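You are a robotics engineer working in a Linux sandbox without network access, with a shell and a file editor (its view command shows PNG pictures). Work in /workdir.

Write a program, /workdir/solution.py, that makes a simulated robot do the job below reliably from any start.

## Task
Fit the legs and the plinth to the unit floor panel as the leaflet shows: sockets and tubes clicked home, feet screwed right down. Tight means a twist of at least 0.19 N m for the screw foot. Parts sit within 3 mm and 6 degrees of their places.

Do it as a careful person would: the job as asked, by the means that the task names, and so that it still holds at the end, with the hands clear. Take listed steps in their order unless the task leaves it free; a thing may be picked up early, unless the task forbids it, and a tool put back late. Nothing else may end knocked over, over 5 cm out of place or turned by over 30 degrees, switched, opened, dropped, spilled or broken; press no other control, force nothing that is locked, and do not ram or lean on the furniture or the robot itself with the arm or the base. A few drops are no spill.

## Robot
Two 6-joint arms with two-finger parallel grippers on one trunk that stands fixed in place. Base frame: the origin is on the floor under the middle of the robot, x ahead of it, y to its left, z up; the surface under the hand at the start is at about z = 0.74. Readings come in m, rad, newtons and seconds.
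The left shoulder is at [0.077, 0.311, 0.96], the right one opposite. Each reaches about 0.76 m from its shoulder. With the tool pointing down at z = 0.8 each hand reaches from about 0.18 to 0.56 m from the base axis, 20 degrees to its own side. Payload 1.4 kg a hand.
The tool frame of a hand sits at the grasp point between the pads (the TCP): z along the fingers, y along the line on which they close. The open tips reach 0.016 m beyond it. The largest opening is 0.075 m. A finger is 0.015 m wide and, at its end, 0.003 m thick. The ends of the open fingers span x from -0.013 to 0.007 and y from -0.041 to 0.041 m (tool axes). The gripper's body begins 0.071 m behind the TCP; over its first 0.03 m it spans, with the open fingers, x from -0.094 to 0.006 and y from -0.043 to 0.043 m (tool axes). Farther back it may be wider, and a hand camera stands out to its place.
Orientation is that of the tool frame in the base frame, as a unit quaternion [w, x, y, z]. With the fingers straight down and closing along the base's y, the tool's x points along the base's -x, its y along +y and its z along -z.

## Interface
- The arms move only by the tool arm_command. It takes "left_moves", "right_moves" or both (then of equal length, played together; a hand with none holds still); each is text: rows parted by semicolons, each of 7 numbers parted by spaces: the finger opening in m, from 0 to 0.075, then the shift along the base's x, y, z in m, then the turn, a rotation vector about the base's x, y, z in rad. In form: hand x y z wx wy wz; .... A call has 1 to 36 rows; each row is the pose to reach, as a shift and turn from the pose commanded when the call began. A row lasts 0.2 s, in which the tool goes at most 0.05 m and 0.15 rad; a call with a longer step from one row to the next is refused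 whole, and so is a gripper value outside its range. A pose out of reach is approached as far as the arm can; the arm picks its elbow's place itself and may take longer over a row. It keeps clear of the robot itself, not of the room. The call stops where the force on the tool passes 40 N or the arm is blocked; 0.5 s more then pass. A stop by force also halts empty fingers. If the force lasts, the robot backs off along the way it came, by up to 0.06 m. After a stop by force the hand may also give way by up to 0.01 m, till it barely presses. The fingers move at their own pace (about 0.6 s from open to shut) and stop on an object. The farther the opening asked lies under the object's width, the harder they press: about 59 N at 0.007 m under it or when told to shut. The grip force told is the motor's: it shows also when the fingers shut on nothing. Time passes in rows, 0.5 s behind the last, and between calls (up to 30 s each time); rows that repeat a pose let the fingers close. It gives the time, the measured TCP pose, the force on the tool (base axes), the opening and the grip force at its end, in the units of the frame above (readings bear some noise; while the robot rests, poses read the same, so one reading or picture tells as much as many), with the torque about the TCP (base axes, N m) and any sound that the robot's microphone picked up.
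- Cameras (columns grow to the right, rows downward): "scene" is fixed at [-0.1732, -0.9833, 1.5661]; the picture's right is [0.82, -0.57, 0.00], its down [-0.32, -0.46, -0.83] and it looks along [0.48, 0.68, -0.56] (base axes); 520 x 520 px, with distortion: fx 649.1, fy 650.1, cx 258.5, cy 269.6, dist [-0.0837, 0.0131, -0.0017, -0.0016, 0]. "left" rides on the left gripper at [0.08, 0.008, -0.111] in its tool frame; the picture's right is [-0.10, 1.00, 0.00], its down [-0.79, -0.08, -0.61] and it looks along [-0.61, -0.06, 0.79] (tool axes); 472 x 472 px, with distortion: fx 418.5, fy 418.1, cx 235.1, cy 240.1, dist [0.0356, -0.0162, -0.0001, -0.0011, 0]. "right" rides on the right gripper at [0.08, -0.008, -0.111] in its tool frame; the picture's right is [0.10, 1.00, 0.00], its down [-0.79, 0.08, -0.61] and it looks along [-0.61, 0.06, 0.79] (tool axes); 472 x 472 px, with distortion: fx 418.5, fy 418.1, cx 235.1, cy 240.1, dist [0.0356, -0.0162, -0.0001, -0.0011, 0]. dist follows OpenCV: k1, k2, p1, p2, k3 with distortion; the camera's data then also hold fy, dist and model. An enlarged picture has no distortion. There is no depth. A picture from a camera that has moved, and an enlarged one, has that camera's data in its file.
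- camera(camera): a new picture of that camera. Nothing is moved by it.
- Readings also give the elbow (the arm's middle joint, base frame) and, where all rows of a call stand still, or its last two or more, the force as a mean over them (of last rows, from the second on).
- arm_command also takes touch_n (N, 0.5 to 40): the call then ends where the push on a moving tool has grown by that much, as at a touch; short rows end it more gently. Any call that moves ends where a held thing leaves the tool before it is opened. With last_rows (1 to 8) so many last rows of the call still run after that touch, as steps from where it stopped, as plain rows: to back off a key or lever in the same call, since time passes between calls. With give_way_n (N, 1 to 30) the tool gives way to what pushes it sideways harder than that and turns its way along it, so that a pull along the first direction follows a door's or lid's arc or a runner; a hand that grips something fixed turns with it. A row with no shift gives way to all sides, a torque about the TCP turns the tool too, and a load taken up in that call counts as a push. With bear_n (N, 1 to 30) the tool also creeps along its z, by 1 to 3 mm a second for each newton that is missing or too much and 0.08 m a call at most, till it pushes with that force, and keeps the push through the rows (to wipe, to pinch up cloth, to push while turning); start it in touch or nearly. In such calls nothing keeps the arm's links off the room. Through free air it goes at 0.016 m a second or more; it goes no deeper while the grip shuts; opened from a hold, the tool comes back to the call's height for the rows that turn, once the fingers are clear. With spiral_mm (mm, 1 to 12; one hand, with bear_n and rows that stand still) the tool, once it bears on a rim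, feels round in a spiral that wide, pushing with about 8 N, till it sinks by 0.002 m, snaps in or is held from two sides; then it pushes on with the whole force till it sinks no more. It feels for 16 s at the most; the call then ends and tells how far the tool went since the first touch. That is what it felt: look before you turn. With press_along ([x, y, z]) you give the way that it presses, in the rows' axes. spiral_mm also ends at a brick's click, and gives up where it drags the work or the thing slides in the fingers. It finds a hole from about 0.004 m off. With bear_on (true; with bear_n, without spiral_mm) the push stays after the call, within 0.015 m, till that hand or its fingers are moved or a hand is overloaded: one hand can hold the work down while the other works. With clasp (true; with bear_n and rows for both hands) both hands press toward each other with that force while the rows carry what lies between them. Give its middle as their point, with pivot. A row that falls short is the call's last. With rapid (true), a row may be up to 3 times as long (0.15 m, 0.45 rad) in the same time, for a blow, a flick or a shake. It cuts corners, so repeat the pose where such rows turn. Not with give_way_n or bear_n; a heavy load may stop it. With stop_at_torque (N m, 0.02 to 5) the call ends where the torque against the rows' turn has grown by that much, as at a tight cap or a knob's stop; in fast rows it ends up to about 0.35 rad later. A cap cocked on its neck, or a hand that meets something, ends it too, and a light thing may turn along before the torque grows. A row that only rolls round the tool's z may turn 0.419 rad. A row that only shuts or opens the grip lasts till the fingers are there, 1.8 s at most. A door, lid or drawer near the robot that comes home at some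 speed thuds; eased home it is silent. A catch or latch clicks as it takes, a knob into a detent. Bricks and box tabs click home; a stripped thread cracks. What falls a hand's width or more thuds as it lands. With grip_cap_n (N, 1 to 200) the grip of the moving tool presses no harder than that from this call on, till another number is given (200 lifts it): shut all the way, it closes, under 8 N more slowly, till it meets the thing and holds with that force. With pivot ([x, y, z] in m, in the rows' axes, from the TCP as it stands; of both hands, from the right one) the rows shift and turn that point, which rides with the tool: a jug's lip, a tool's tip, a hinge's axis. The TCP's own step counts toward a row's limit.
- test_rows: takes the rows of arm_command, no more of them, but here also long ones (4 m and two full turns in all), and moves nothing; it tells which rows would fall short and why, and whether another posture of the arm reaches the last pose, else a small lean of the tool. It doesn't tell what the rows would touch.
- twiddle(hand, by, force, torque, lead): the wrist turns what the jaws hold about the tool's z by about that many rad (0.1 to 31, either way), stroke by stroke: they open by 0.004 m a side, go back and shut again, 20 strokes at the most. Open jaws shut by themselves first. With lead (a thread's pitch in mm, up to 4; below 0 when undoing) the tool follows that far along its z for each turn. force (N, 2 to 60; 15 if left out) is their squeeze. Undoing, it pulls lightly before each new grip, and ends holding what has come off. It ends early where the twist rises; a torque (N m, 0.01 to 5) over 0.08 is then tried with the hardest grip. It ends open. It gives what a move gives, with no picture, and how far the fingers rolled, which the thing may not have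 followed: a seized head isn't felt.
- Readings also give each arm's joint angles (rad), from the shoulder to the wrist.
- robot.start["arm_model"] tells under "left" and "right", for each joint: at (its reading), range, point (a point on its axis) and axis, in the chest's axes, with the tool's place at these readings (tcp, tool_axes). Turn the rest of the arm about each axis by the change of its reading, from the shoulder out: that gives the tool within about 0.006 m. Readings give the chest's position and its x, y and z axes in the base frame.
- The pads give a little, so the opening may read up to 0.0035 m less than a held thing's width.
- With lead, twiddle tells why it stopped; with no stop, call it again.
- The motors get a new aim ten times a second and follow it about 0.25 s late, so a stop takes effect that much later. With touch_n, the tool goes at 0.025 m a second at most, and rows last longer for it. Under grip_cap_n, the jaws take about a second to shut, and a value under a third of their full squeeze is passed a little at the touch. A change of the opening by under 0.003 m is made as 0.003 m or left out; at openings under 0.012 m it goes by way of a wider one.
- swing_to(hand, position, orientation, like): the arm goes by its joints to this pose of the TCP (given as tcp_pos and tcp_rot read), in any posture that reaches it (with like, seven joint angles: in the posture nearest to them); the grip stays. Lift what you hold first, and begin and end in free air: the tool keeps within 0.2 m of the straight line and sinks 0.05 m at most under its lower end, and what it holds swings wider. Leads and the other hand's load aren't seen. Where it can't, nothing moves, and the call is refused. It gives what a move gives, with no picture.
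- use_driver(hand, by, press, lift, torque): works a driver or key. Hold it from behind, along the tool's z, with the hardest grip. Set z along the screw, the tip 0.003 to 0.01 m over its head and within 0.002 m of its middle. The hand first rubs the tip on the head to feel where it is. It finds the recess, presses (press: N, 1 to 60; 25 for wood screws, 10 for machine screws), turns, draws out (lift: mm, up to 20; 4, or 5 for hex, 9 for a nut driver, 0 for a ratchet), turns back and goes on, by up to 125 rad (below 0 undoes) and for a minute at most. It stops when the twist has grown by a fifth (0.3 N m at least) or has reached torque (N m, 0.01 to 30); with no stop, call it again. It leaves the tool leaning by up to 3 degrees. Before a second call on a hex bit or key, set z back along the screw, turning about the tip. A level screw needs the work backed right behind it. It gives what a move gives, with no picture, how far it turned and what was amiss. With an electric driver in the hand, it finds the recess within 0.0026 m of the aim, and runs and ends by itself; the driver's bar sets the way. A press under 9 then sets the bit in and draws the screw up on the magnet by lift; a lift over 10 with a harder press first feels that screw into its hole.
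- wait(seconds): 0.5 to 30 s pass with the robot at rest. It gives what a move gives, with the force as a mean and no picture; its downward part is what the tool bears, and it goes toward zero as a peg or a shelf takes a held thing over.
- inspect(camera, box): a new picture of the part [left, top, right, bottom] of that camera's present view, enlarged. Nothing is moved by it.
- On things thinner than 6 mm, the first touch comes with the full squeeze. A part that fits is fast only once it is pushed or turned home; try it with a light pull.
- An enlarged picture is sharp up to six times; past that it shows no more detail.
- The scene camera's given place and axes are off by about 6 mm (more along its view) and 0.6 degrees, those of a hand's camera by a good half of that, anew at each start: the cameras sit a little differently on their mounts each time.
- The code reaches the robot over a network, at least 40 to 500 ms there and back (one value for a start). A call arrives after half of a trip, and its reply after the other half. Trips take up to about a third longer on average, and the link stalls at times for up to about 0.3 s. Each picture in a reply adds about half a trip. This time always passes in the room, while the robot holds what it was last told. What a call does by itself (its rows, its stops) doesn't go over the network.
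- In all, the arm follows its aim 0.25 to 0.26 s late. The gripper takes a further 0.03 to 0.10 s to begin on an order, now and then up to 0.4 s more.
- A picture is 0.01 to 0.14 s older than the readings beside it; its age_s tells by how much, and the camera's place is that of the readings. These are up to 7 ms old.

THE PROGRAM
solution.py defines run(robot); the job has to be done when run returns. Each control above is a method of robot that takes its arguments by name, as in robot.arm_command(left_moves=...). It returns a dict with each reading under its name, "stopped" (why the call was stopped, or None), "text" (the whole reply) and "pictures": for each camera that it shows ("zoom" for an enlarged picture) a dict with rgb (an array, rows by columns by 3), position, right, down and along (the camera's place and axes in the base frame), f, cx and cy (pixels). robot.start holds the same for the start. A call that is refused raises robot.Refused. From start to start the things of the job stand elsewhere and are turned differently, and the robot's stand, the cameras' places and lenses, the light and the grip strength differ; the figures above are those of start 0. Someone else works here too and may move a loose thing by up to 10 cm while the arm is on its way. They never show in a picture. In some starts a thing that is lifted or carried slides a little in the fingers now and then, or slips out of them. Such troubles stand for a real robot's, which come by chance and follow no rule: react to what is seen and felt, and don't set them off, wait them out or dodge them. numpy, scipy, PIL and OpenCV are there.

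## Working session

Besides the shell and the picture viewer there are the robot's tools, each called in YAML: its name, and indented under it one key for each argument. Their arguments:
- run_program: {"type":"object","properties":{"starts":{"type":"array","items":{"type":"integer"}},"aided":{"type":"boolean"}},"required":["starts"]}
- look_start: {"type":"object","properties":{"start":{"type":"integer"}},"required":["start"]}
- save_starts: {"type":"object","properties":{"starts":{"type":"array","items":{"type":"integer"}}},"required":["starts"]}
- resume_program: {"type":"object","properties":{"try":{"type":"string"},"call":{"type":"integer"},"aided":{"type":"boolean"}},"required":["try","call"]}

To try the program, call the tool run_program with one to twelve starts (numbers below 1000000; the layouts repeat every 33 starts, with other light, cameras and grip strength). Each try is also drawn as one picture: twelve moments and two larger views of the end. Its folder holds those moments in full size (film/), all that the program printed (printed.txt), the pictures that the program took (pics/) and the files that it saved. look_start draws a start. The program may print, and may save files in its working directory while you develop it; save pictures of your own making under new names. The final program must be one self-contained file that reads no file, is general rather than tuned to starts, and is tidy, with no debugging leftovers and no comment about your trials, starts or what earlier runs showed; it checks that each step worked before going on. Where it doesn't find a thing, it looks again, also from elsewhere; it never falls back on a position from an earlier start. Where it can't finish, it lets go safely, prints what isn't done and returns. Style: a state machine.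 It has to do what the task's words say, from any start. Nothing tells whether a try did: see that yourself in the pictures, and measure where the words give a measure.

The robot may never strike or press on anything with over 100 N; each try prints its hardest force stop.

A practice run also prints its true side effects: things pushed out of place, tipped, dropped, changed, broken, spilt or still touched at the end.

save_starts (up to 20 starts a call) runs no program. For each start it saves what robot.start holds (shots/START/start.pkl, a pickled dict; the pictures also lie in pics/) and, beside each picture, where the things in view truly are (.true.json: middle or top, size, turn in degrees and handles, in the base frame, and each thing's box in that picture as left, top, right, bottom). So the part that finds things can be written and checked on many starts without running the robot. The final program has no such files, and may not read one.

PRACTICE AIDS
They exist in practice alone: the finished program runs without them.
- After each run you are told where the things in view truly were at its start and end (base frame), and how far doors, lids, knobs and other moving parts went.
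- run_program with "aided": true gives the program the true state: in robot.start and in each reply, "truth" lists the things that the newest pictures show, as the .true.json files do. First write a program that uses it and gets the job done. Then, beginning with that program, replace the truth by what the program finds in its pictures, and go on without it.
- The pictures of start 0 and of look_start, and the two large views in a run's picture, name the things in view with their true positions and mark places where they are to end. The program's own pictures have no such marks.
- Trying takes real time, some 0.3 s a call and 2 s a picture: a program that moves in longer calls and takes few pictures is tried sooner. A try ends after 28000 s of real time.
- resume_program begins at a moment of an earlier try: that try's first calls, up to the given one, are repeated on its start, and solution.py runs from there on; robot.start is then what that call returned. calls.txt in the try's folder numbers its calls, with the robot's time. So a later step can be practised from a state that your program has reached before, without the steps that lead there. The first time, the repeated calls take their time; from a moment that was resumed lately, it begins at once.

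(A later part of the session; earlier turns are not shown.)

```bash
cd /workdir && cat src/80_plinth.py
```

```text
# ---------------------------------------------------------------- hanging the plinth

PINS = np.array([(-0.105, -0.0095, 0.0263), (0.105, -0.0095, 0.0263)])
PIN_DEPTH = 0.0137
PLINTH_WEIGHT = 3.5
PINCH, ASKEW, TOO_ASKEW = 12, 38 * DEG, 48 * DEG
CLIP_LEEWAY = 36 * DEG
PLINTH_SKIN = np.column_stack(grid(np.linspace(-0.15, 0.15, 31), (0, 0.016), (0.003, 0.03, 0.06, 0.12)))
STAND_FRONT = np.column_stack(grid((-0.07, 0, 0.07), [-0.028], [0.005]))
EYE = np.array([(0, 0.037, 0.016)])
LEG = Kind("leg", "black", SOCKET.pieces[1:] + [Drum(16, 40, 116), Drum(27.2, 115.3, 128.8, foot=(0.2, 0.2), crown=(7, 1.6))])


def beside_fingers(pose, arm, seen_at):
    """How far a plinth at that pose is from lying between the arm's fingers. It is surest near where it was seen."""
    pad = arm.tool @ shift(*PAD)
    grip = inverse(pose) @ pad
    return max(abs(grip[1, 3] - 0.008) - 0.002 - 0.012 * abs(grip[0, 1]) - 0.04 * norm(origin(pad) - seen_at), 0)


def sight_plinth(rig, view, start, pivot, holders=()):
    """The Fit of the plinth from among starts around a pose. One that is held is also sought where it may have slid to."""
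    def merit(fit):
        return fit.matched - sum(min((beside_fingers(fit.pose, arm, pivot) / 0.001) ** 2, 40) for arm in holders)

    shifts = np.column_stack(grid((0, -0.01, 0.01), (0, -0.004, 0.004, -0.008, 0.008), (0, -0.005, 0.005)))
    others = [leg for leg in rig.fitted() if norm(leg.middle - origin(view.pose)) < norm(pivot - origin(view.pose)) + 0.2]
    fits = [Fit([view], PLINTH, start @ shift(*by), [0.004] * 3 + [0.015] * 3, (8, 5, 3, 2), others, pivot) for by in shifts]
    fit = max(fits, key=lambda fit: merit(fit) - (norm(between(start, fit.pose)[:3]) / 0.004) ** 2)
    if holders and fit.share < 0.7:
        turns = np.array([(0, 0, 0), (0, 0, -0.08), (0, 0, 0.08), (0, -0.12, 0), (0, 0.12, 0)]) @ start[:3, :3].T
        slid = max((Fit([view], PLINTH, twisted(start, np.r_[0, 0, 0, turn], pivot) @ shift(x, 0, z), [0.006] * 3 + [0.04] * 3,
                        (20, 12, 8, 5, 3, 2), others, pivot)
                    for x, z in zip(*grid((-0.01, 0, 0.01), np.arange(-0.048, 0.013, 0.012))) for turn in turns), key=merit)
        say("  slid?", (between(start, slid.pose) * 1e3).round(0), slid.matched, round(merit(slid)), round(slid.share, 2), "near", fit.matched, round(merit(fit)), round(fit.share, 2))  # dev
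        fit = slid if slid.share > 0.5 and merit(slid) > merit(fit) + 20 else fit
    say("  board", view.arm.name, (between(start, fit.pose) * 1e3).round(0), fit.matched, round(fit.share, 2))  # dev
    keep("board" + view.arm.name[0], view, [Thing(PLINTH, fit.pose)])  # dev
    return fit


def sight_leg(rig, views, hole):
    """The Fit of the leg at that hole."""
    base, clip = rig.seat(SOCKET, hole), rig.fitted(CLIP, hole)[0]
    others = [part for part in rig.fitted() if part.seat[1] != hole and part.seat[1] > 1] + [clip]
    leg = best_fit(views, LEG, base, [0.003, 0.003, 0.002, 0.008, 0.008, 0], others, place(clip.pose, EYE)[0])
    say("  leg", hole, (between(base, leg.pose) * 1e3).round(1), leg.matched, round(leg.share, 2))  # dev
    keep(f"leg{hole}", views[0], [Thing(LEG, leg.pose)])  # dev
    return leg


def peer_at_clip(rig, hole, facing=np.zeros(3)):
    """A close picture of the clip at that hole."""
    around = np.column_stack(grid((-0.012, 0.012), (0.03, 0.042), (0.005, 0.02, 0.035)))
    points = place(rig.seat(CLIP, hole), np.vstack([around, [(0, 0, 0.115), (0, -0.035, -0.02)]]))
    return rig.peer(points, (0.2, 0.3), facing)


def turn_of(rig, clip):
    return heading(inverse(rig.seat(*clip.seat)) @ clip.pose)


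def eye_offsets(rig):
    """How far each clip's eye is off its place, along the panel's axes."""
    return np.array([place(spin("z", turn_of(rig, rig.fitted(CLIP, hole)[0])), EYE)[0] for hole in (0, 1)]) - EYE


def worst_turn(rig):
    """The turn of the clip that is farther off its place."""
    return max((turn_of(rig, clip) for clip in rig.fitted(CLIP)), key=abs)


def sight_clip(rig, clip):
    """Takes the clip's turn on its tube from a close look. What is unclear or unexpected is looked at from other sides too."""
    hole, facing, votes = clip.seat[1], np.zeros(3), np.zeros(60)
    others = rig.fitted(TUBE) + rig.fitted(FOOT) + [Thing(BRACKETS, plinth.pose) for plinth in rig.loose(PLINTH)]
    for convincing in (60, 42, 30):
        view = peer_at_clip(rig, hole, facing)
        facing = axis_of(spin("z", 140 * DEG) @ view.pose, "z") * (1, 1, 0)
        views = [view, rig.look(view.arm, clip.middle, 0.11)]
        leg = sight_leg(rig, views, hole)
        if leg.share < 0.35:
            continue
        ring = leg.pose @ inverse(rig.seat(SOCKET, hole)) @ clip.pose
        fits = [Fit(views[1:], CLIP, ring @ spin("z", turn * DEG), [0.0005] * 3 + [0, 0, 0.05], (10, 6, 3, 2), others,
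                    origin(ring)) for turn in range(0, 360, 6)]
        matched = np.array([fit.matched + 4 * (fit is fits[0]) for fit in fits])
        votes += matched - np.median(matched)
        turn = heading(inverse(ring) @ fits[np.argmax(votes)].pose)
        say("  clip", hole, round((turn_of(rig, clip) + turn) / DEG, 1), votes.max(), votes[0], np.median(matched))  # dev
        keep(f"clip{hole}", views[1], [Thing(CLIP, fits[np.argmax(votes)].pose)])  # dev
        if votes.max() > (12 if abs(turn) < 12 * DEG else convincing):
            clip.pose = clip.pose @ spin("z", turn)
            verdict(rig, view.arm, clip)  # dev
            return
    if not votes.any():
        raise Setback("the legs are not where they were")


def blocks_clips(rig, plinth):
    """Whether the plinth stands where the eyes go as the clips are turned to their places."""
    eyes = [place(rig.seat(*clip.seat) @ spin("z", np.linspace(0, turn_of(rig, clip), 12)), EYE)[:, 0] for clip in rig.fitted(CLIP)]
    return room_around(np.vstack(eyes), 0.008, [Thing(BRACKETS, plinth.pose)]) < 0.004


def parking(rig):
    """A pose beside the plinth's seat, at which its pins are clear of the clips' way back."""
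    return rig.seat(PLINTH, 0) @ shift(np.copysign(0.027, worst_turn(rig)))


def turn_clip(rig, clip):
    """Reaches down past the foot and turns the clip toward its place, as far as one grip allows. Returns the arm used."""
    rises, hole, turn = (LIFT, 0.06, 0.1), clip.seat[1], turn_of(rig, clip)
    for (tilt, opening), most in itertools.product(((59, 0.068), (56, 0.064), (54, 0.06)), np.array([70, 50, 35, 22, 12]) * DEG):
        grips = spin("z", np.arange(0, 360, 3) * DEG) @ across(0.017, [tilt], 0.042)[0] @ shift(z=-0.002)
        by = np.clip(-turn, -most, most)
        poses = clip.pose @ spin("z", np.linspace(0, by, 6))
        checks = list(itertools.product(poses[[0, -1]], rises)) + [(pose, 0.0) for pose in poses[1:-1]]
        costs = np.array([sum(effort(arm, pose @ grips, rise, rig.obstacles(clip) + [Thing(CLIP, pose)], opening, spare=0.6)
                              for pose, rise in checks) for arm in rig.arms])
        if np.isfinite(costs).any():
            break
    else:
        raise Setback("the clip cannot be reached")
    hand, best = np.unravel_index(np.argmin(costs), costs.shape)
    arm, grip = rig.arms[hand], grips[best]
    say("  TURN CLIP", hole, arm.name, round(by / DEG), "of", round(turn / DEG), opening, tilt, round(costs.min()))  # dev
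    arm.opening = opening
    rig.travel(arm, arm.solve(way_out(clip.pose @ grip, rises[-1])[1])[0])
    leg, top = sight_leg(rig, [rig.look(arm)], hole), shift(z=0.12)
    if leg.share > 0.35:
        rig.place_panel(moved(rig.panel.pose, origin(leg.pose @ top) - origin(rig.seat(SOCKET, hole) @ top)))
    reach_for(rig, arm, clip.pose @ grip)
    rig.set_jaws({arm: 0.0}, GENTLE)
    say("  shut", round(arm.width, 4), (between(clip.pose @ grip, arm.tool) * 1e3).round(1), arm.force)  # dev
    if abs(arm.width - 0.0415) < 0.004:
        clip.pose = clip.pose @ spin("z", swivel(rig, arm, clip, grip, 0.0, by, 4 * DEG)[0])
    let_go(rig, arm, opening, rises[-1])
    return arm


def look_at_plinth(rig, plinth):
    """Takes the plinth's pose from a wide view."""
    points = place(plinth.pose, np.column_stack(grid(np.linspace(-0.16, 0.16, 7), (-0.02,), (0.01, 0.06, 0.13))))
    relocate(rig, rig.peer(points, (0.3, 0.42), axis_of(plinth.pose, "y")), plinth)


def pin_miss(rig, view, hole, plinth):
    """How far the pin at that hole is off its place, along the panel's axes, if the plinth stands on the panel; or None."""
    views = [view, rig.look(view.arm, place(rig.seat(PLINTH, 0), PINS * (1.1, 3, 2.4))[hole], 0.15)]
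    leg = sight_leg(rig, views, hole)
    seat = leg.pose @ shift(*-HOLES[hole]) @ PLINTH_SEAT
    start = seat @ shift(*place(inverse(rig.seat(PLINTH, 0)), origin(plinth.pose)[None])[0] * (1, 1, 0))
    board = best_fit(views, PLINTH, start, [0.002, 0.002, 0, 0.006, 0.006, 0.006], rig.fitted(), place(start, PINS)[hole])
    miss = (place(inverse(seat) @ board.pose, PINS) - PINS)[hole]
    say("  pin", hole, view.arm.name, (miss * 1e3).round(1), (between(seat, board.pose)[3:] / DEG).round(1), board.matched, round(board.share, 2))  # dev
    keep(f"pin{hole}", views[1], [Thing(PLINTH, board.pose), Thing(LEG, leg.pose)])  # dev
    verdict(rig, view.arm, Thing(PLINTH, rig.seat(PLINTH, 0)))  # dev
    return miss if leg.share > 0.28 and board.share > 0.45 else None


def sight_pin(rig, hole, plinth):
    """A close picture of the leg at that hole with the plinth's end behind it, and the pin's miss in it.

    What is unclear, or shows the pin beside its eye, is looked at from other places too.
    """
    points = np.array([(0.15, -0.003, z) for z in (0.01, 0.05, 0.09, 0.12)] + [(0.13, -0.003, 0.003), (0.12, -0.003, 0.12),
                      (0.105, -0.0465, 0.135), (0.105, -0.08, 0.005), (0.135, -0.0465, 0.005)]) * (2 * hole - 1, 1, 1)
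    for aside in (0.0, 1.0, -0.5):
        facing = rig.panel.pose[:3, :3] @ (aside * (1 - 2 * hole), 1, 0)
        view = rig.peer(place(rig.seat(PLINTH, 0), points), (0.22, 0.34), facing)
        miss = pin_miss(rig, view, hole, plinth)
        if miss is not None and abs(miss[1]) < 0.0045:
            return view, miss
    raise Setback("the plinth is not at its seat", plinth.middle)


def pinch(skew, shallower=0.0):
    """For fingers askew on an end of the plinth: how far they reach past its corner, how much of its length lies
    between them, and their width."""
    overlap = 0.021 - 0.007 * skew - shallower
    bite = (overlap + 0.016 * np.sin(skew)) / np.cos(skew)
    return overlap, bite, 0.016 * np.cos(skew) + bite * np.sin(skew)


def skew_of(grip):
    return np.arcsin(min(abs(grip[0, 1]), 0.9))


def grips_at_end(side):
    """Grips on one end of the plinth, by styles and skews, with their widths and drawbacks. Askew, a hand reaches farther."""
    heights, tilts = (column[:, None] for column in grid([0.07, 0.08, 0.09, 0.105, 0.118], np.arange(40, 90, 4) * DEG))
    skews = np.arange(0, 61, 5) * DEG + 0 * tilts
    overlap, bite, widths = pinch(skews)
    poses = (shift(side * (0.15 - bite / 2), 0.008, heights) @ spin("z", np.pi / 2 + side * (np.pi / 2 - skews))
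             @ shift(overlap / 2) @ pointing(0, tilts) @ shift(0.011, 0, -0.0165))
    return poses, widths, 2.5 * skews ** 2 + 50 * np.maximum(skews - 50 * DEG, 0) ** 2 + 20 * np.maximum(heights - 0.08, 0)


def grips_on_top(places=(0,), drawback=2):
    places, turns, tilts = (column[:, None] for column in grid(places, [0, np.pi], np.arange(-20, 61, 5) * DEG))
    poses = shift(places, 0.008, 0.104) @ pointing(turns, tilts) @ shift(*-PAD)
    return poses, np.full(tilts.shape, 0.016), drawback + tilts ** 2 / 2


def blindness(arm, grips):
    """The share of the nearest pin and leg that lies outside the picture of a hand with these grips."""
    points = np.array([(0.105, -0.0095, z) for z in (0.015, 0.03, 0.05)] + [(0.105, y, 0.05) for y in (-0.03, -0.05, -0.07)])
    seen = place(inverse(grips @ arm.mount), points * (-arm.side, 1, 1))
    return np.mean(np.any(np.abs(seen[..., :2]) > 0.54 * seen[..., 2:], -1), -1)


def easiest_hold(arm, family, start, way, end, things):
    """The cost of the easiest grip of a family, and that grip at each pose of the way.

    Where one skew does not suit both the start and the end, the hand swivels on the plinth as it goes.
    """
    poses, spans, drawbacks = family
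    taking, leaving = (drawbacks + effort(arm, pose @ poses, 0.0, things + [Thing(PLINTH, pose)], spans + 0.014, 0, 0.6)
                       for pose in (start, end))
    taking = taking + 15 * np.maximum(-0.85 - arm.solve(start @ poses)[0][..., 2], 0) ** 2
    leaving = leaving + 8 * np.maximum(-0.65 - arm.solve(way[-1] @ poses)[0][..., 2], 0) ** 2
    swivels = np.abs(np.subtract.outer(*[np.arange(poses.shape[1])] * 2))
    costs = taking[:, :, None] + (leaving + 2 * blindness(arm, poses) * swivels.any())[:, None] + 0.3 * swivels + (swivels > 0)
    for best in np.argsort(costs, None)[:min(np.isfinite(costs).sum(), 200)]:
        style, first, last = np.unravel_index(best, costs.shape)
        grips = blend(poses[style, first], poses[style, last], np.linspace(0, 1, len(way)))
        joints, room = arm.solve(way @ grips)
        if room.min() > 0.02 and clearance(arm, joints, things, spans[style, first]).min() > 0.002:
            return costs.flat[best], grips
    return np.inf, None


def plinth_room(poses, things):
    """How far the plinth keeps from the things at each pose."""
    return room_around(place(poses, np.vstack([PLINTH_SKIN, BRACKETS.corners[::4]])), 0, things)


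def plinth_way(start, end, things, heights):
    """Poses that lead from over one pose of the plinth to over another, at the lowest height that the things allow."""
    for height in heights:
        first, last = (moved(pose, (height - pose[2, 3]) * UP) for pose in (start, end))
        way = np.concatenate([first[None], glide(first, last, 0.02)])
        feet, clips = ([thing for thing in things if thing.kind is kind] for kind in (FOOT, CLIP))
        if plinth_room(way, feet).min() > 0.003 and plinth_room(way, clips).min() > 0.009:
            break
    return way


class Carry:
    """The easiest way for one of the teams of hands to bring the plinth from one pose to another, and the doing of it.

    Teams that are named slide it; otherwise it is lifted. grips: each hand's pose on the plinth.
    stage: how far along the way it is. trim: by how much the hands are told to go beyond, so that they get there.
    """

    def __init__(self, rig, start, end, final=False, teams=None):
        self.rig, self.goal, self.final, self.lifted, self.trim = rig, end, final, not teams, np.zeros(6)
        things = [thing for thing in rig.things if thing.kind is not PLINTH]
        heights = [start[2, 3] + 0.003] if teams else TABLE + np.array([0.054, 0.068, 0.17])
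        self.way = plinth_way(start, end @ shift(y=0.012 * final), things, heights)
        right, left = rig.arms
        options = [{arm: easiest_hold(arm, family, start, self.way, end, things) for arm, family in team.items()} for team in
< truncated lines 264-383 >
...     for aside in (0, -0.02, 0.02):
            sunk = aligned([grip, held], [moved(tool, aside * axis_of(level, "y") - 0.02 * UP), holder.tool])
            fits.append(sight_plinth(rig, view, sunk, origin(sunk @ grip), [holder]))
        fit = max(fits, key=lambda fit: fit.matched)
        tool = moved(tool, origin(fit.pose @ grip - tool))
        pose = aligned([grip, held], [tool, holder.tool])
        self.know(pose)
        if fit.share < 0.45 or arm.solve(tool)[1] < 0 or not self.close_on(pose, {arm: tool}, PINCH):
            raise Setback("the plinth's end was not caught", self.plinth.middle)

    def take(self, plinth):
        start = plinth.pose
        self.grasp(plinth, PINCH if len(self.holds) > 1 else FIRM)
        self.go(start)
        verdict(self.rig, self.rig.arms[0], Thing(PLINTH, self.pose))  # dev
        self.go(moved(start, 0.015 * UP), self.way[0], step=0.006)

    def take_again(self):
        """Lifts the plinth level from wherever it has got to, with all the hands that had it."""
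        for arm in self.holds:
            if not arm.load:
                self.catch(arm)
        self.go(shift(*origin(self.pose)[:2], self.way[0, 2, 3]) @ spin("z", heading(self.pose)), step=0.006)

    def follow(self, step):
        """Takes the plinth along the rest of the way, and looks at it where it may have shifted in the fingers."""
        for k in range(self.stage + 1, len(self.way)):
            self.stage, pose = k, self.way[k]
            self.go(pose, step=step, grips={arm: grips[k] @ inverse(grips[k - 1]) @ self.grips[arm]
                                            for arm, (_, grips) in self.holds.items()})
            say("  carried", [round(arm.width, 4) for arm in self.grips], (between(pose, self.pose) * 1e3).round(0))  # dev
            if len(self.grips) > 1 and (not self.lifted or abs(self.pose[2, 3] - pose[2, 3]) > 0.007 or k == len(self.way) - 1):
                self.look()

    def slide(self, plinth):
        """Draws the plinth along, bearing it without lifting it, and leaves it upright wherever it has got to."""
        start = plinth.pose
        self.grasp(plinth, PINCH)
        try:
            self.go(self.way[0])
            self.follow(0.003)
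            self.go(self.way[-1], step=0.003)
            self.go(shift(*origin(self.pose)[:2], start[2, 3] - 0.003) @ spin("z", heading(self.pose)), step=0.004, bearing=0)
        finally:
            plinth.pose = shift(*origin(plinth.pose)[:2], start[2, 3]) @ spin("z", heading(plinth.pose))
            self.let_go()

    def let_go(self):
        for arm in self.grips:
            arm.load, arm.push = None, np.zeros(6)
        self.rig.move({arm: arm.joints for arm in self.grips})
        self.rig.set_jaws({arm: min(max(arm.width, 0.016) + 0.016, OPEN) for arm in self.grips})
        for arm in self.grips:
            arm.push = None
            self.rig.slide(arm, way_out(arm.tool, 0)[1], step=0.008)

    def look(self):
        """Takes from a picture of each pin how the hands have the plinth. Returns the holes, views and Fits that showed it."""
        rig, start, seen = self.rig, self.pose, []
        for hole in (0, 1):
            try:
                view = rig.look(rig.arms[1 - hole]) if len(self.grips) > 1 else peer_at_clip(rig, hole)
            except Setback:
                continue
            board = sight_plinth(rig, view, start, place(start, PINS)[hole], self.grips)
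            if board.share > 0.4:
                seen.append((hole, view, board))
        if seen:
            pins = np.array([shift(*PINS[hole]) for hole, _, _ in seen])
            self.know(aligned(pins, [board.pose for _, _, board in seen] @ pins))
        return seen

    def lower(self, rest):
        """Stands the plinth at a pose, by a way that keeps its pins over the clips, and lets go."""
        height = max(self.pose[2, 3], rest[2, 3] + PIN_DEPTH + HOVER)
        self.go(moved(self.pose, (height - self.pose[2, 3]) * UP), step=0.006)
        self.settle(moved(rest, (height - rest[2, 3]) * UP), 0.003)
        self.settle(moved(rest, 0.008 * UP), 0.002)
        self.go(moved(rest, -0.003 * UP), step=0.004, bearing=0)
        self.plinth.pose = moved(rest, (origin(self.pose) - origin(rest)) * (1, 1, 0))
        self.let_go()

    def sight(self):
        """Looks at both pins and legs. Returns the mouths of the eyes, as the hands' readings have them."""
        rig, seen = self.rig, self.look()
        if not seen:
            raise Setback("the plinth has shifted in the fingers", self.plinth.middle)
        eyes = np.array([place(rig.fitted(CLIP, hole)[0].pose, EYE)[0] for hole in (0, 1)])
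        slopes = self.goal[:3, :3] @ np.eye(5)[[(0, 1, 2), (0, 3, 4)],]
        normal, pull = np.diag(np.array([0.002] + [0.005] * 4) ** -2), np.zeros(5)
        for hole, view, board in seen:
            leg, ray = sight_leg(rig, [view], hole), unit(eyes[hole] - origin(view.pose))
            if leg.share > 0.35:
                miss = (place(leg.pose @ inverse(rig.seat(SOCKET, hole)), eyes) - eyes
                        - place(board.pose, PINS) + place(self.pose, PINS))[hole]
                weight = slopes[hole].T @ inverse(board.doubt + leg.doubt + np.eye(3) * 0.0004 ** 2 + np.outer(ray, ray) * 0.005 ** 2)
                normal, pull = normal + weight @ slopes[hole], pull + weight @ miss
        say("  eyes", (np.linalg.solve(normal, pull) * 1e3).round(1), (np.sqrt(np.diag(inverse(normal))) * 1e3).round(1), "pins off", (((place(self.pose, PINS) - eyes - slopes @ np.linalg.solve(normal, pull)) @ self.goal[:3, :3]) * 1e3).round(1).tolist())  # dev
        verdict(rig, seen[0][1].arm, Thing(PLINTH, rig.seat(PLINTH, 0)))  # dev
        return eyes + slopes @ np.linalg.solve(normal, pull)

    def over(self, points, offsets):
        """The upright pose that has the pins at the points, each off by so much along the panel's axes."""
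        first, second = points + np.array(offsets) @ self.goal[:3, :3].T
        along = unit(second - first)
        return (shift(*(first + second) / 2) @ spin("z", np.arctan2(along[1], along[0])) @ spin("y", -np.arcsin(along[2]))
                @ shift(*-PINS.mean(0)))

    def misses(self, eyes):
        """How far the pins' tips are off the mouths of the eyes, along the panel's axes."""
        return (place(self.pose, PINS) - eyes) @ self.goal[:3, :3]

    def swing(self, eyes, offsets, holes):
        """Turns the clips at these holes so that their eyes follow pins with these offsets, which are thereby used up."""
        before = eye_offsets(self.rig)
        for hole in holes:
            sine = np.clip((before[hole, 0] + offsets[hole, 0]) / EYE[0, 1], -0.8, 0.8)
            self.rig.fitted(CLIP, hole)[0].pose = self.rig.seat(CLIP, hole) @ spin("z", -np.arcsin(sine))
            offsets[hole, 0] = 0.0
        eyes += (eye_offsets(self.rig) - before) @ self.goal[:3, :3].T

    def draw(self, pose):
        """Takes the plinth to the pose with a pin in its eye. It goes by steps, rising in each, so that no clip is weighed down."""
        start = self.pose
        count = int(abs((origin(pose) - origin(start)) @ self.goal[:3, 0]) / 0.005)
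        if count:
            stops = [moved(pose, share * (origin(start) - origin(pose)) * (1, 1, 0)) for share in np.linspace(1, 0, count + 1)]
            self.go(*[moved(stop, rise * UP) for pair in zip(stops, stops[1:]) for stop, rise in zip(pair, (-0.002, 0.002))], step=0.002)

    def hover(self):
        """Holds the plinth level, a little over and behind its seat. Returns the mouths of the eyes."""
        pose = moved(self.goal @ shift(y=0.012), (PIN_DEPTH + HOVER + 0.005) * UP)
        for _ in range(3):
            self.settle(pose, 0.003)
            believed, eyes = self.pose, self.sight()
            if norm(place(believed, PINS) - place(self.pose, PINS)).max() < 0.007:
                break
        return eyes

    def hang(self):
        """Dabs each pin on its eye until it sinks in. Returns the mouths of the eyes.

        The eye that is farther off its place comes first, and is then drawn along by its pin. The plinth draws near by
        steps, since its face would turn a clip that it brushed.
        """
        eyes, offsets = self.hover(), np.zeros((2, 3))
        sunk, searches = np.zeros(2, bool), [Search(0.0018, 0.002) for _ in PINS]
        for attempt in range(10):
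            lead = int(np.argmax(np.abs(eye_offsets(self.rig)[:, 0]) - sunk))
            apart = ((eyes[1] - eyes[0]) @ self.goal[:3, 0] - norm(PINS[1] - PINS[0])) * (2 * lead - 1)
            both = abs(apart) < 0.003 and not sunk.any()
            offsets[lead, :2] = searches[lead].best() - (both * apart / 2, 0)
            offsets[1 - lead, 0] = offsets[lead, 0] + apart
            if not sunk.any():
                offsets[1 - lead, 1] = 0.0 if both else 0.004
            offsets[:, 2] = np.where(sunk, -0.008, 0.007)
            self.swing(eyes, offsets, np.flatnonzero(sunk))
            if sunk.any():
                self.draw(self.over(eyes, offsets + np.outer(~sunk, (0, 0.003, 0.002))))
            elif attempt % 2 == 0:
                self.settle(self.over(eyes, offsets + (0, 0.006, 0)), 0.003)
                eyes = self.sight()
            self.settle(self.over(eyes, offsets + np.outer(~sunk, (0, 0.003, 0))), 0.002)
            self.settle(self.over(eyes, offsets))
            offsets[:, 2] = np.where(sunk | both | (np.arange(2) == lead), -0.011, 0.003)
            self.go(self.over(eyes, offsets), step=0.004, bearing=PLINTH_WEIGHT * (1 - len(self.grips) / 4))
            misses = self.misses(eyes)
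            sunk = (misses[:, 2] < -0.0055) & (offsets[:, 2] < 0) & (sunk | (norm(misses[:, :2]) < 0.008))
            say("  peck", lead, (offsets[lead, :2] * 1e3).round(1), (misses * 1e3).round(1).tolist(), sunk, round(apart * 1e3, 1))  # dev
            if sunk.all():
                return eyes
            if not sunk[lead]:
                searches[lead].misses.append(misses[lead, :2])
            offsets = np.c_[misses[:, :2], np.where(sunk, -0.008, 0.007)]
            self.go(self.over(eyes, offsets), step=0.005)
            if sunk.any() and attempt % 3 == 2:
                eyes = self.sight()
                sunk &= (self.misses(eyes)[:, 2] < -0.001) & (np.abs(self.misses(eyes)[:, 1]) < 0.006)
        self.go(self.over(eyes, [(0, 0.003, HOVER)] * 2), step=0.005)
        raise Setback("the plinth's pins did not go in")

    def rock(self, pose):
        """Rocks the plinth on the panel, so that no pin stays jammed and no clip cocked."""
        for angle in (0.0, -0.05, 0.025, 0.0):
            self.go(pose @ spin("x", angle), step=0.004, bearing=0)

    def stand(self, eyes):
        """Centres the plinth by its pins, stands it on the panel and, if both pins are right in, lets go."""
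        offsets = self.misses(eyes)
        offsets[:, 0] -= np.mean((0.8 * offsets + eye_offsets(self.rig))[:, 0])
        offsets[:, 2] = -0.011
        self.swing(eyes, offsets, (0, 1))
        truly(self, "dabbed")  # dev
        self.draw(self.over(eyes, offsets))
        self.go(self.over(eyes, offsets), step=0.002)
        offsets[:, 2] = -PIN_DEPTH - 0.002
        self.rock(self.over(eyes, offsets))
        say("  stood", (self.misses(eyes) * 1e3).round(1).tolist())  # dev
        if self.misses(eyes)[:, 2].max() > -0.0105 and self.misses(self.sight())[:, 2].mean() > -0.0105:
            self.go(self.over(eyes, offsets * (1, 1, 0) + HOVER * UP), step=0.005)
            raise Setback("the plinth's pins have jammed")
        self.plinth.pose = self.goal
        self.let_go()
        truly(self, "free")  # dev


def poses_nearer(rig, pose):
    """Poses to which the plinth may be slid, such that a stand under it stays about in place and clear of the panel."""
    asides, turns = (column[:, None] for column in grid(np.arange(-30, 31, 15) * DEG, np.arange(-8, 9, 4) * DEG))
    lengths = np.array([0.042, 0.034, 0.026, 0.015, 0.0]) * (1.3 if pose[2, 3] < TABLE + 0.0015 else 1)
    poses = pose @ shift(lengths * np.sin(asides), -lengths * np.cos(asides)) @ spin("z", turns)
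    clear = room_around(place(poses, STAND_FRONT), 0, [rig.panel]) > -0.003
    return poses[np.arange(len(poses)), np.argmax(clear, 1)][clear.any(1)]


def plan_carry(rig, plinth, slid_from):
    """The first Carry toward the plinth's seat: straight there, to a rest between the legs for a new grip, or, where
    the hands would sit too askew to lift it, along the table to a little nearer than it first stood.

    While a clip is to be turned, the Carry leads out of its way.
    """
    final = abs(worst_turn(rig)) < CLIP_LEEWAY
    seat = rig.seat(PLINTH, 0) if final else parking(rig)
    direct, firsts = Carry(rig, plinth.pose, seat, final), []
    if direct.cost == np.inf:
        x, y, turns = grid((-0.03, 0.03), (-0.05, 0, 0.05), np.arange(-120, -59, 15) * DEG)
        rests = rig.panel.pose @ shift(x, y) @ spin("z", turns)
        firsts = [Carry(rig, plinth.pose, rest) for rest in rests[plinth_room(moved(rests, 0.005 * UP), rig.fitted()) > 0.007]]
    elif len(slid_from) < 3 and direct.hazard > 3.5:
        both = dict(zip(rig.arms, (grips_at_end(1), grips_at_end(-1))))
        firsts = [Carry(rig, plinth.pose, goal, teams=[both]) for goal in poses_nearer(rig, (slid_from + [plinth.pose])[0])]
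    ways = [(first.cost * (1 if first.lifted else 0.25 + 0.2 * len(slid_from)), first, Carry(rig, first.goal, seat, final))
            for first in firsts if first.cost < np.inf]
    _, first, last = min(ways + [(0, direct, direct)], key=lambda way: way[0] + way[2].cost + way[2].hazard)
    if last.cost == np.inf:
        raise Setback("the plinth cannot be brought to its seat")
    return first


def set_straight(rig, plinth):
    """Slides the hung plinth lengthwise with one hand, while the other watches an end."""
    families = (grips_on_top((-0.05, 0, 0.05), 0), grips_at_end(1), grips_at_end(-1))
    carry = Carry(rig, plinth.pose, plinth.pose, teams=[{arm: grips} for arm in rig.arms for grips in families])
    if carry.cost == np.inf:
        raise Setback("the plinth cannot be reached")
    holder, = carry.holds
    say("  STRAIGHT", describe(carry))  # dev
    carry.grasp(plinth, PINCH)
    try:
        hole = int(np.argmax(norm(place(plinth.pose, PINS) - (origin(holder.tool) + holder.base) / 2)))
        (view, miss), target = sight_pin(rig, hole, plinth), carry.pose
        for _ in range(10):
            if miss is None or abs(miss[0]) < 0.0008 or abs(miss[1]) > 0.005:
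                break
            plinth.pose = rig.seat(PLINTH, 0) @ shift(*miss)
            target = target @ shift(-np.clip(0.7 * miss[0], -0.003, 0.003))
            carry.go(target, step=0.001, bearing=0, shove=-np.sign(miss[0]))
            miss = pin_miss(rig, rig.look(view.arm), hole, plinth)
    finally:
        carry.let_go()
    truly(carry, "nudged")  # dev
```

```bash
cd /workdir && sed -n 256,392p src/80_plinth.py
```

```text
    def __init__(self, rig, start, end, final=False, teams=None):
        self.rig, self.goal, self.final, self.lifted, self.trim = rig, end, final, not teams, np.zeros(6)
        things = [thing for thing in rig.things if thing.kind is not PLINTH]
        heights = [start[2, 3] + 0.003] if teams else TABLE + np.array([0.054, 0.068, 0.17])
        self.way = plinth_way(start, end @ shift(y=0.012 * final), things, heights)
        right, left = rig.arms
        options = [{arm: easiest_hold(arm, family, start, self.way, end, things) for arm, family in team.items()} for team in
                   teams or ({right: grips_at_end(1), left: grips_at_end(-1)}, {right: grips_on_top()}, {left: grips_on_top()})]
        costs = [sum(hold[0] for hold in option.values()) for option in options]
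        self.cost, self.holds = min(costs), options[np.argmin(costs)]
        self.plinth, self.grips, self.stage = None, {}, 0

    @property
    def hazard(self):
        """What it costs beyond the effort to lift the plinth with hands that sit askew."""
        skews = np.array([skew_of(grips[0]) if self.cost < np.inf else 0.0 for _, grips in self.holds.values()])
        return 20 * max(norm(skews) - ASKEW, 0) + 6 * (skews.max() > TOO_ASKEW)

    @property
    def pose(self):
        """Where the hands have the plinth."""
        return aligned(list(self.grips.values()), [arm.tool for arm in self.grips])

    def know(self, pose):
        """Takes the grips from the plinth's pose. Between two hands it pivots in the fingers, which the hands need not follow."""
        self.plinth.pose, followed = pose, np.r_[1, 1, 1, 1, [len(self.holds) == 1] * 2]
        for arm in self.holds:
            grip = inverse(pose) @ arm.tool
            before = self.grips.get(arm, grip)
            self.grips[arm] = twisted(before, between(before, grip) * followed, origin(before))

    def go(self, *poses, step=0.012, bearing=PLINTH_WEIGHT, shove=0.0, grips=None):
        """Takes the plinth straight from pose to pose, bearing so much of its weight, shoving it lengthwise and
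        swivelling to other grips.

        So that it is not squeezed out, hands that sit askew press toward each other and shut only so far.
        """
        path = np.vstack([glide(start, end, step) for start, end in zip((self.pose,) + poses, poses)])
        path = np.array([twisted(pose, self.trim, origin(pose)) for pose in path])
        skews = {arm: max(skew_of(grip), skew_of(inverse(self.pose) @ arm.tool)) for arm, grip in (grips or self.grips).items()}
        before, self.grips = self.grips, grips or self.grips
        clasp = np.interp(max(skews.values()), (20 * DEG, 32 * DEG, ASKEW), (0, 2.2, 5))
        pads = np.array([origin(grip @ shift(*PAD)) for grip in self.grips.values()])
        for arm, inward in zip(self.grips, (pads.mean(0) - pads) / 0.13):
            if arm.load:
                arm.opening = pinch(skews[arm], 0.007)[2] * (skews[arm] > ASKEW)
            lengthwise = path[-1, :3, :3] @ (clasp * inward + (shove, 0, 0))
            arm.push = np.r_[bearing / len(self.grips) * UP + lengthwise, 0, 0, 0]
        shares = np.linspace(0, 1, len(path) + 1)[1:]
        self.rig.move({arm: arm.solve(path @ blend(before[arm], grip, shares))[0] for arm, grip in self.grips.items()})
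        if not self.lifted and any(norm(origin(arm.tool - self.pose @ grip)) > 0.018 for arm, grip in self.grips.items()):
            raise Setback("a hand slid off the plinth", self.plinth.middle)
        self.plinth.pose = self.pose

    def settle(self, pose, within=0.0012):
        """Takes the plinth to the pose and nudges it until it is there."""
        self.go(pose, step=0.006)
        for _ in range(3):
            say("  settle", (between(pose, self.pose) * 1e3).round(1), [round(arm.width, 4) for arm in self.grips])  # dev
            if norm(place(pose, PINS) - place(self.pose, PINS)).max() < within:
                break
            self.trim = np.clip(self.trim + 0.7 * between(self.pose, pose), *np.outer((-1, 1), [0.03] * 3 + [0.1] * 3))
            self.go(pose)

    def planned(self, arm):
        """The arm's grip for this stage of the way, and the width of its fingers in it."""
        grip = self.holds[arm][1][self.stage]
        return grip, pinch(skew_of(grip))[2]

    def close_on(self, pose, tools, squeeze):
        """Takes open hands to their tool poses on the plinth, and shuts them. Returns whether all of them got hold.

        Hands that sit askew shut only once they press toward each other.
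        """
        rig, plans = self.rig, {arm: self.planned(arm) for arm in tools}
        for arm, tool in tools.items():
            rig.slide(arm, way_out(tool, 0)[1], tool, step=0.008)
            arm.push = np.zeros(6)
            for within in (0.002, 0.006):
                rig.settle(arm, tool, within)
        missed = [arm for arm, tool in tools.items() if norm(origin(arm.tool - tool)) > 0.012]
        if not missed:
            rig.set_jaws({arm: (width + 0.008) * (skew_of(grip) > ASKEW) for arm, (grip, width) in plans.items()}, squeeze)
            missed = [arm for arm, (_, width) in plans.items()
                      if not arm.opening and not max(0.012, width - 0.012) < arm.width < width + 0.01]
        say("  shut", [(round(arm.width, 4), round(float(plans[arm][1]), 4), (between(tools[arm], arm.tool) * 1e3).round(0)) for arm in tools])  # dev
        self.know(pose)
        for arm in missed:
            arm.failures.append(tools[arm])
        if missed:
            return False
        self.go(pose, bearing=0)
        say("  clasped", [(round(arm.width, 4), (between(tools[arm], arm.tool) * 1e3).round(0)) for arm in tools])  # dev
        for arm in tools:
            arm.load, arm.held_width = Thing(PLINTH, inverse(self.grips[arm])), 0.016
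        if any(arm.opening for arm in tools):
            self.go(pose, bearing=0)
        return True

    def grasp(self, plinth, squeeze):
        """Takes hold of the plinth, each hand after a look at it."""
        rig, self.plinth, tools = self.rig, plinth, {}
        for arm in rig.arms:
            rig.park(arm)
        for arm in self.holds:
            grip, width = self.planned(arm)
            arm.opening, tool = min(width + 0.022, OPEN), plinth.pose @ grip
            rig.travel(arm, arm.solve(way_out(tool, 0)[1])[0], alone=False)
            fit = sight_plinth(rig, rig.look(arm), plinth.pose, origin(tool))
            if fit.share < 0.4:
                raise Setback("the plinth is not where it was", plinth.middle)
            tools[arm] = moved(tool, origin(fit.pose @ grip - tool))
        if not self.close_on(plinth.pose, tools, squeeze):
            self.let_go()
            raise Setback("the plinth was missed", plinth.middle)

    def catch(self, arm):
        """Takes hold again of an end that has sunk out of the arm's fingers, while the other hand keeps the plinth upright."""
        rig, holder, (grip, width) = self.rig, self.rig.other(arm), self.planned(arm)
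        held = self.grips[holder]
        level = spin("z", heading(self.plinth.pose))
        tool = moved(level, origin(holder.tool - level @ held)) @ grip
        rig.set_jaws({arm: min(width + 0.022, OPEN)})
        arm.push, self.trim, self.grips[arm] = None, np.zeros(6), grip
        rig.slide(arm, way_out(tool, 0)[1], step=0.008)
        view, fits = rig.look(arm), []
        for aside in (0, -0.02, 0.02):
            sunk = aligned([grip, held], [moved(tool, aside * axis_of(level, "y") - 0.02 * UP), holder.tool])
            fits.append(sight_plinth(rig, view, sunk, origin(sunk @ grip), [holder]))
        fit = max(fits, key=lambda fit: fit.matched)
        tool = moved(tool, origin(fit.pose @ grip - tool))
        pose = aligned([grip, held], [tool, holder.tool])
        self.know(pose)
        if fit.share < 0.45 or arm.solve(tool)[1] < 0 or not self.close_on(pose, {arm: tool}, PINCH):
            raise Setback("the plinth's end was not caught", self.plinth.middle)
```

```bash
cd /workdir && cat src/90_job.py; cat dev/x53.py; cat dev/build.sh; cat /tmp/t8.py
```

```text
# ---------------------------------------------------------------- the job

STEPS = [(kind, hole) for kind, count in ((SOCKET, 4), (TUBE, 4), (CLIP, 2), (FOOT, 4), (PLINTH, 1)) for hole in range(count)]
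CLOSING = ["finish", "release", "withdraw", "report"]
MOST_PLANS, MOST_SETBACKS, MOST_NUDGES = 16, 9, 4


class Job:
    """A state machine: each state is a method that returns the name of the next."""

    def __init__(self, robot):
        self.rig = Rig(robot)
        self.state, self.step, self.slid_from, self.nudges = "calibrate", STEPS[0], [], 0
        self.move = self.dragging = self.carry = self.doubtful = None
        self.views, self.plans, self.setbacks = [], dict.fromkeys(STEPS, 0), dict.fromkeys(STEPS, 0)

    def advance(self):
        try:
            self.state = getattr(self, self.state)()
        except (Setback, self.rig.robot.Refused, ValueError, IndexError) as setback:
            print(f"{self.state}: {setback}")
            say("SETBACK", self.state, setback, "" if isinstance(setback, Setback) else traceback.format_exc())  # dev
            if getattr(setback, "where", None) is not None:
                self.doubtful = setback.where
            self.setbacks[self.step] += 1
            if self.state in CLOSING:
                self.state = CLOSING[CLOSING.index(self.state) + 1]
            else:
                self.state = "recover" if self.setbacks[self.step] < MOST_SETBACKS else "finish"

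    def undone(self):
        return [step for step in STEPS if not any(part.home for part in self.rig.fitted(*step))]

    def calibrate(self):
        rig, unseen = self.rig, [Thing(UNSEEN, shift()), Thing(UNSEEN_WALL, shift())]
        rig.things, self.views = rig.things[:1] + unseen, []
        for arm in rig.arms:
            arm.opening = 0.012
            views = rig.sweep(arm)
            rig.balance(arm.name, views)
            self.views += views
        table = Map(0.005, TABLE + 0.018)
        panel = moved(table.match(table.wood(self.views), PANEL.pieces[0].half[:2], np.arange(0, 180, 4) * DEG)[1], table.height * UP)
        points = origin(panel) + np.column_stack(grid((-0.03, 0.02), (-0.05, 0, 0.05), [0]))
        for arm in rig.arms[::-1]:
            self.views += rig.tour(arm, varied(viewpoints(arm, points, (0.26, 0.42), rig.things, 3000, margin=0.012), 12))
        rig.panel = Thing(PANEL, calibrate(rig.arms, self.views, panel))
        rig.things = rig.obstacles(*unseen) + [rig.panel, Thing(ROOM, shift(*origin(rig.panel.pose)[:2], TABLE))]
        return "survey"

    def survey(self):
        rig, unseen = self.rig, Thing(UNSEEN, shift())
        depth = 0.27 if self.views else 0.3
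        table = (origin(rig.panel.pose)[:2] + (depth - 0.2, 0), (depth, 0.64))
        area = table if self.doubtful is None else (self.doubtful[:2], (0.17, 0.17))
        spots = Map(0.04, TABLE + 0.018, area[0], np.array(area[1]) - 0.02).points
        rig.things.append(unseen)
        try:
            views = self.views + rig.cover(spots[within_reach(spots)], self.views, 4, rig.arms)
        finally:
            rig.things.remove(unseen)
        former = [thing for thing in rig.things if thing.kind.tone not in (None, "wood") and not thing.seat
                  and np.all(np.abs(thing.middle[:2] - area[0]) < np.array(area[1]) - 0.04)]
        rig.things = rig.obstacles(*former) + (find_boards(views, area, rig.panel.pose) if self.views else [])
        wanted = {kind: sum(step[0] is kind for step in STEPS) - sum(thing.kind is kind for thing in rig.things) for kind, _ in STEPS}
        found = find_things(views, area, rig.things, wanted, former, self.doubtful)
        for tube in (thing for thing in found if thing.kind is TUBE):
            tell_ends(tube, views, [thing for thing in found if thing is not tube])
        say("survey", len(views), sum(wanted.values()) - len(found), "missing", [(thing.kind.name, round(lean_of(thing.pose) / DEG)) for thing in found])  # dev
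        if KEEP and sum(wanted.values()) > len(found): dump((views, area, rig.things, wanted, found), f"survey_{SPY.n:04d}.pkl")  # dev
        rig.things += found
        self.views, self.doubtful = [], None
        return "choose"

    def choose(self):
        rig = self.rig
        if not self.undone():
            return "finish"
        self.step = kind, hole = self.undone()[0]
        self.plans[self.step] += 1
        if self.plans[self.step] > MOST_PLANS:
            return "finish"
        if rig.fitted(kind, hole):
            return "screw"
        if not rig.loose(kind):
            raise Setback(f"no {kind.name} is in sight")
        if kind is PLINTH:
            return "check_clips"
        parts = rig.loose(kind)
        for role, drags, may_drag in (("source", tube_drags, kind is TUBE), ("cramped source", pawings, self.setbacks[self.step] > 3)):
            self.move = plan_move(rig.arms, parts, rig.seat(kind, hole), rig.panel.pose, rig.things, role)
            if self.move:
                break
            self.dragging = may_drag and plan_drag(rig.arms, parts, rig.things, drags)
            if self.dragging:
                return "drag"
        else:
            rig.things.remove(parts[0])
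            raise Setback(f"no {kind.name} can be brought to its seat", parts[0].middle if self.setbacks[self.step] % 2 else None)
        say("MOVE", kind.name, hole, self.move.arm.name, self.move.part.middle.round(2), round(lean_of(self.move.part.pose) / DEG), "tilt", round(lean_of(self.move.part.pose @ self.move.grip @ spin("x", np.pi)) / DEG), "final" if self.move.final else ("rest", origin(self.move.goal).round(2), round(lean_of(self.move.goal) / DEG)), round(self.move.cost, 1))  # dev
        return "take"

    def drag(self):
        say("DRAG", self.dragging[0].name, origin(self.dragging[1]).round(3), origin(self.dragging[2]).round(3))  # dev
        drag(self.rig, *self.dragging)
        self.doubtful = origin(self.dragging[2])
        return "survey"

    def take(self):
        if not grasp(self.rig, self.move) or self.move.squeeze == GENTLE and draw_nearer(self.rig, self.move.arm):
            return "choose"
        lift(self.rig, self.move.arm)
        return "insert" if self.move.final else "set_down"

    def set_down(self):
        set_down(self.rig, self.move.arm, None if self.move.final else self.move.goal)
        return "choose"

    def insert(self):
        rig, arm, (kind, hole) = self.rig, self.move.arm, self.step
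        tool = best_tool(rig, arm, rig.seat(kind, hole), SEATS[kind][1] + HOVER, FUSSY)
        if tool is None:
            return "set_down"
        say("  fitting tilt", round(lean_of(tool @ spin("x", np.pi)) / DEG))  # dev
        fitting = Fitting(rig, arm, hole, tool)
        fitting.feel_in()
        fitting.send_home()
        return "choose"

    def screw(self):
        arm = screw_down(self.rig, self.rig.fitted(*self.step)[0])
        self.rig.find_panel([arm])
        verdict(self.rig, arm, self.rig.fitted(*self.step)[0])  # dev
        return "choose"

    def check_clips(self):
        rig = self.rig
        for clip in rig.fitted(CLIP):
            sight_clip(rig, clip)
        look_at_plinth(rig, rig.loose(PLINTH)[0])
        return "take_plinth" if abs(worst_turn(rig)) < CLIP_LEEWAY or blocks_clips(rig, rig.loose(PLINTH)[0]) else "turn_clip"

    def turn_clip(self):
        arm = turn_clip(self.rig, max(self.rig.fitted(CLIP), key=lambda clip: abs(turn_of(self.rig, clip))))
        self.rig.find_panel([arm])
        return "choose"

    def take_plinth(self):
        plinth = self.rig.loose(PLINTH)[0]
        self.carry = plan_carry(self.rig, plinth, self.slid_from)
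        say("CARRY", describe(self.carry))  # dev
        if not self.carry.lifted:
            self.slid_from.append(plinth.pose)
            self.carry.slide(plinth)
            self.rig.find_panel(self.rig.arms[:1])
            return "choose"
        self.carry.take(plinth)
        return "carry_plinth"

    def carry_plinth(self):
        self.carry.follow(0.008)
        if self.carry.final:
            return "hang_plinth"
        self.carry.lower(self.carry.goal)
        return "choose"

    def hang_plinth(self):
        self.carry.stand(self.carry.hang())
        self.nudges = 0
        return "check_plinth"

    def check_plinth(self):
        rig, plinth = self.rig, self.carry.plinth
        misses = np.array([sight_pin(rig, hole, plinth)[1] for hole in (0, 1)])
        plinth.pose = rig.seat(PLINTH, 0) @ shift(*misses.mean(0))
        for clip in rig.fitted(CLIP):
            clip.pose = rig.seat(*clip.seat) @ spin("z", -misses[clip.seat[1], 0] / EYE[0, 1])
            sight_clip(rig, clip)
        if norm(misses - eye_offsets(rig)).max() > 0.0075 or np.abs(misses[:, 1]).max() > 0.0045 or self.nudges > MOST_NUDGES:
            raise Setback("the plinth is not at its seat with its pins in the eyes", plinth.middle)
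        if abs(misses[:, 0].mean()) > 0.0016 + 0.0002 * self.nudges:
            return "nudge_plinth"
        plinth.seat, plinth.home = self.step, True
        return "choose"

    def nudge_plinth(self):
        self.nudges += 1
        set_straight(self.rig, self.carry.plinth)
        return "check_plinth"

    def recover(self):
        rig = self.rig
        if not rig.panel:
            return "calibrate"
        holders = [arm for arm in rig.arms if arm.load]
        again = self.setbacks[self.step] % 3 > 0
        if holders and holders[0].load.kind is PLINTH:
            if again:
                self.carry.take_again()
                return "carry_plinth"
            self.empty_hands()
            return "recover"
        for arm in rig.arms:
            rig.back_off(arm)
        rig.find_panel([arm for arm in rig.arms if not arm.load])
        if holders and again and self.move.final:
            return "insert"
        self.empty_hands()
        return "choose" if holders else "survey"

    def empty_hands(self):
        for arm in self.rig.arms:
            if arm.load and arm.load.kind is PLINTH:
                self.carry.lower(parking(self.rig) if self.carry.final else self.carry.goal)
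            elif arm.load:
                set_down(self.rig, arm)

    def finish(self):
        self.empty_hands()
        return "withdraw"

    def release(self):
        for arm in self.rig.arms:
            if arm.load:
                put_down_here(self.rig, arm)
        return "withdraw"

    def withdraw(self):
        for arm in self.rig.arms:
            self.rig.back_off(arm)
        for arm in self.rig.arms:
            self.rig.park(arm)
        return "report"

    def report(self):
        names = [f"{kind.name} {hole + 1}" for kind, hole in self.undone()]
        print("not done: " + ", ".join(names) if names else "legs and plinth are fitted")
        say("END", names[:1], sum(self.setbacks.values()), "setbacks")  # dev
        return "done"


def run(robot):
    job = Job(robot)
    while job.state != "done":
        job.advance()
# plinth carry only, with virtual legs
START = int(os.path.basename(os.getcwd()).split('start')[1]) if 'start' in os.getcwd() else -1
def body(robot):
    pass
    job = Job(robot); rig = job.rig
    while job.state != 'choose': job.advance()
    pass
    for kind, hole in STEPS[:-1]:
        t = Thing(kind, rig.seat(kind, hole)); t.seat, t.home = (kind, hole), True; rig.things.append(t)
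    job.step = STEPS[-1]
    while job.state not in ('hang_plinth', 'done', 'finish') and job.setbacks[job.step] < 3:
        if job.state == 'choose':
            if not rig.loose(PLINTH): break
            try: look_at_plinth(rig, rig.loose(PLINTH)[0]); job.state = 'take_plinth'
            except Setback as e: job.doubtful = e.where; job.state = 'survey'; job.setbacks[job.step] += 1
            dump((job, robot.n), f'ck_{robot.n:04d}_choose.pkl')
        job.advance()
    say('RESULT', job.state)
    if job.state == 'hang_plinth':
        job.carry.settle(moved(job.carry.goal @ shift(y=0.012), (PIN_DEPTH + HOVER + 0.005) * UP), 0.003)
        job.carry.look(); verdict(rig, rig.arms[0], Thing(PLINTH, job.carry.pose))
        job.carry.settle(moved(job.carry.goal @ shift(y=0.006), (PIN_DEPTH + 0.007) * UP), 0.003); job.carry.look(); job.carry.settle(moved(job.carry.goal, (PIN_DEPTH + 0.007) * UP)); verdict(rig, rig.arms[0], Thing(PLINTH, job.carry.pose))
        say('GRIPS', [(round(a.width, 4), origin(g).round(3), round(skew_of(g) / DEG)) for a, g in job.carry.grips.items()])
PARAMS = [(0.007, 0.003), (0.004, 0.003)]
def run(robot): dev_run(robot, body)
#!/bin/bash
# usage: build.sh final | build.sh [experiment.py ...]   (env CK=checkpoint, STOP=python expr)
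cd /workdir
if [ "$1" = final ]; then python3 - <<'P'
import glob
t='\n\n'.join(open(f).read() for f in sorted(glob.glob('src/*.py')))
open('solution.py','w').write(''.join(l for l in t.splitlines(True) if not l.rstrip().endswith('# dev')))
P
else (for f in src/*.py; do cat $f; echo; done; cat dev/harness.py; echo "CK='$CK'; STOP='''${STOP:-False}'''; KEEP=${KEEP:-True}"; for f in "$@"; do cat dev/$f; done) > solution.py; fi
python3 -m py_compile solution.py
exec(open('/workdir/dev/lib.py').read())
import re,time
for run in sys.argv[1:]:
  slid=[]
  for ck in sorted(glob.glob(f'/workdir/runs/{run}/ck_*choose*')):
    job = undump(ck)[0]; rig = job.rig
    if job.undone()[:1] != STEPS[-1:] or not rig.loose(PLINTH) or len(slid)>1: continue
    [a.__dict__.setdefault("failures",[]) for a in job.rig.arms]
    p = rig.loose(PLINTH)[0]; seat = rig.seat(PLINTH, 0); t=time.time()
    a = plan_carry(rig, p, slid); slid.append(p.pose); b = Carry(rig, a.goal, seat, True)
    print(run, (between(p.pose, a.goal)[[0,1,5]]*1e3).round(), *[re.sub(r'x-?0\.\d+ |blind...|right|left', '', describe(c)) if c.cost < np.inf else None for c in (a, b)[:2-a.final]], round(time.time()-t), sep='  ')
```

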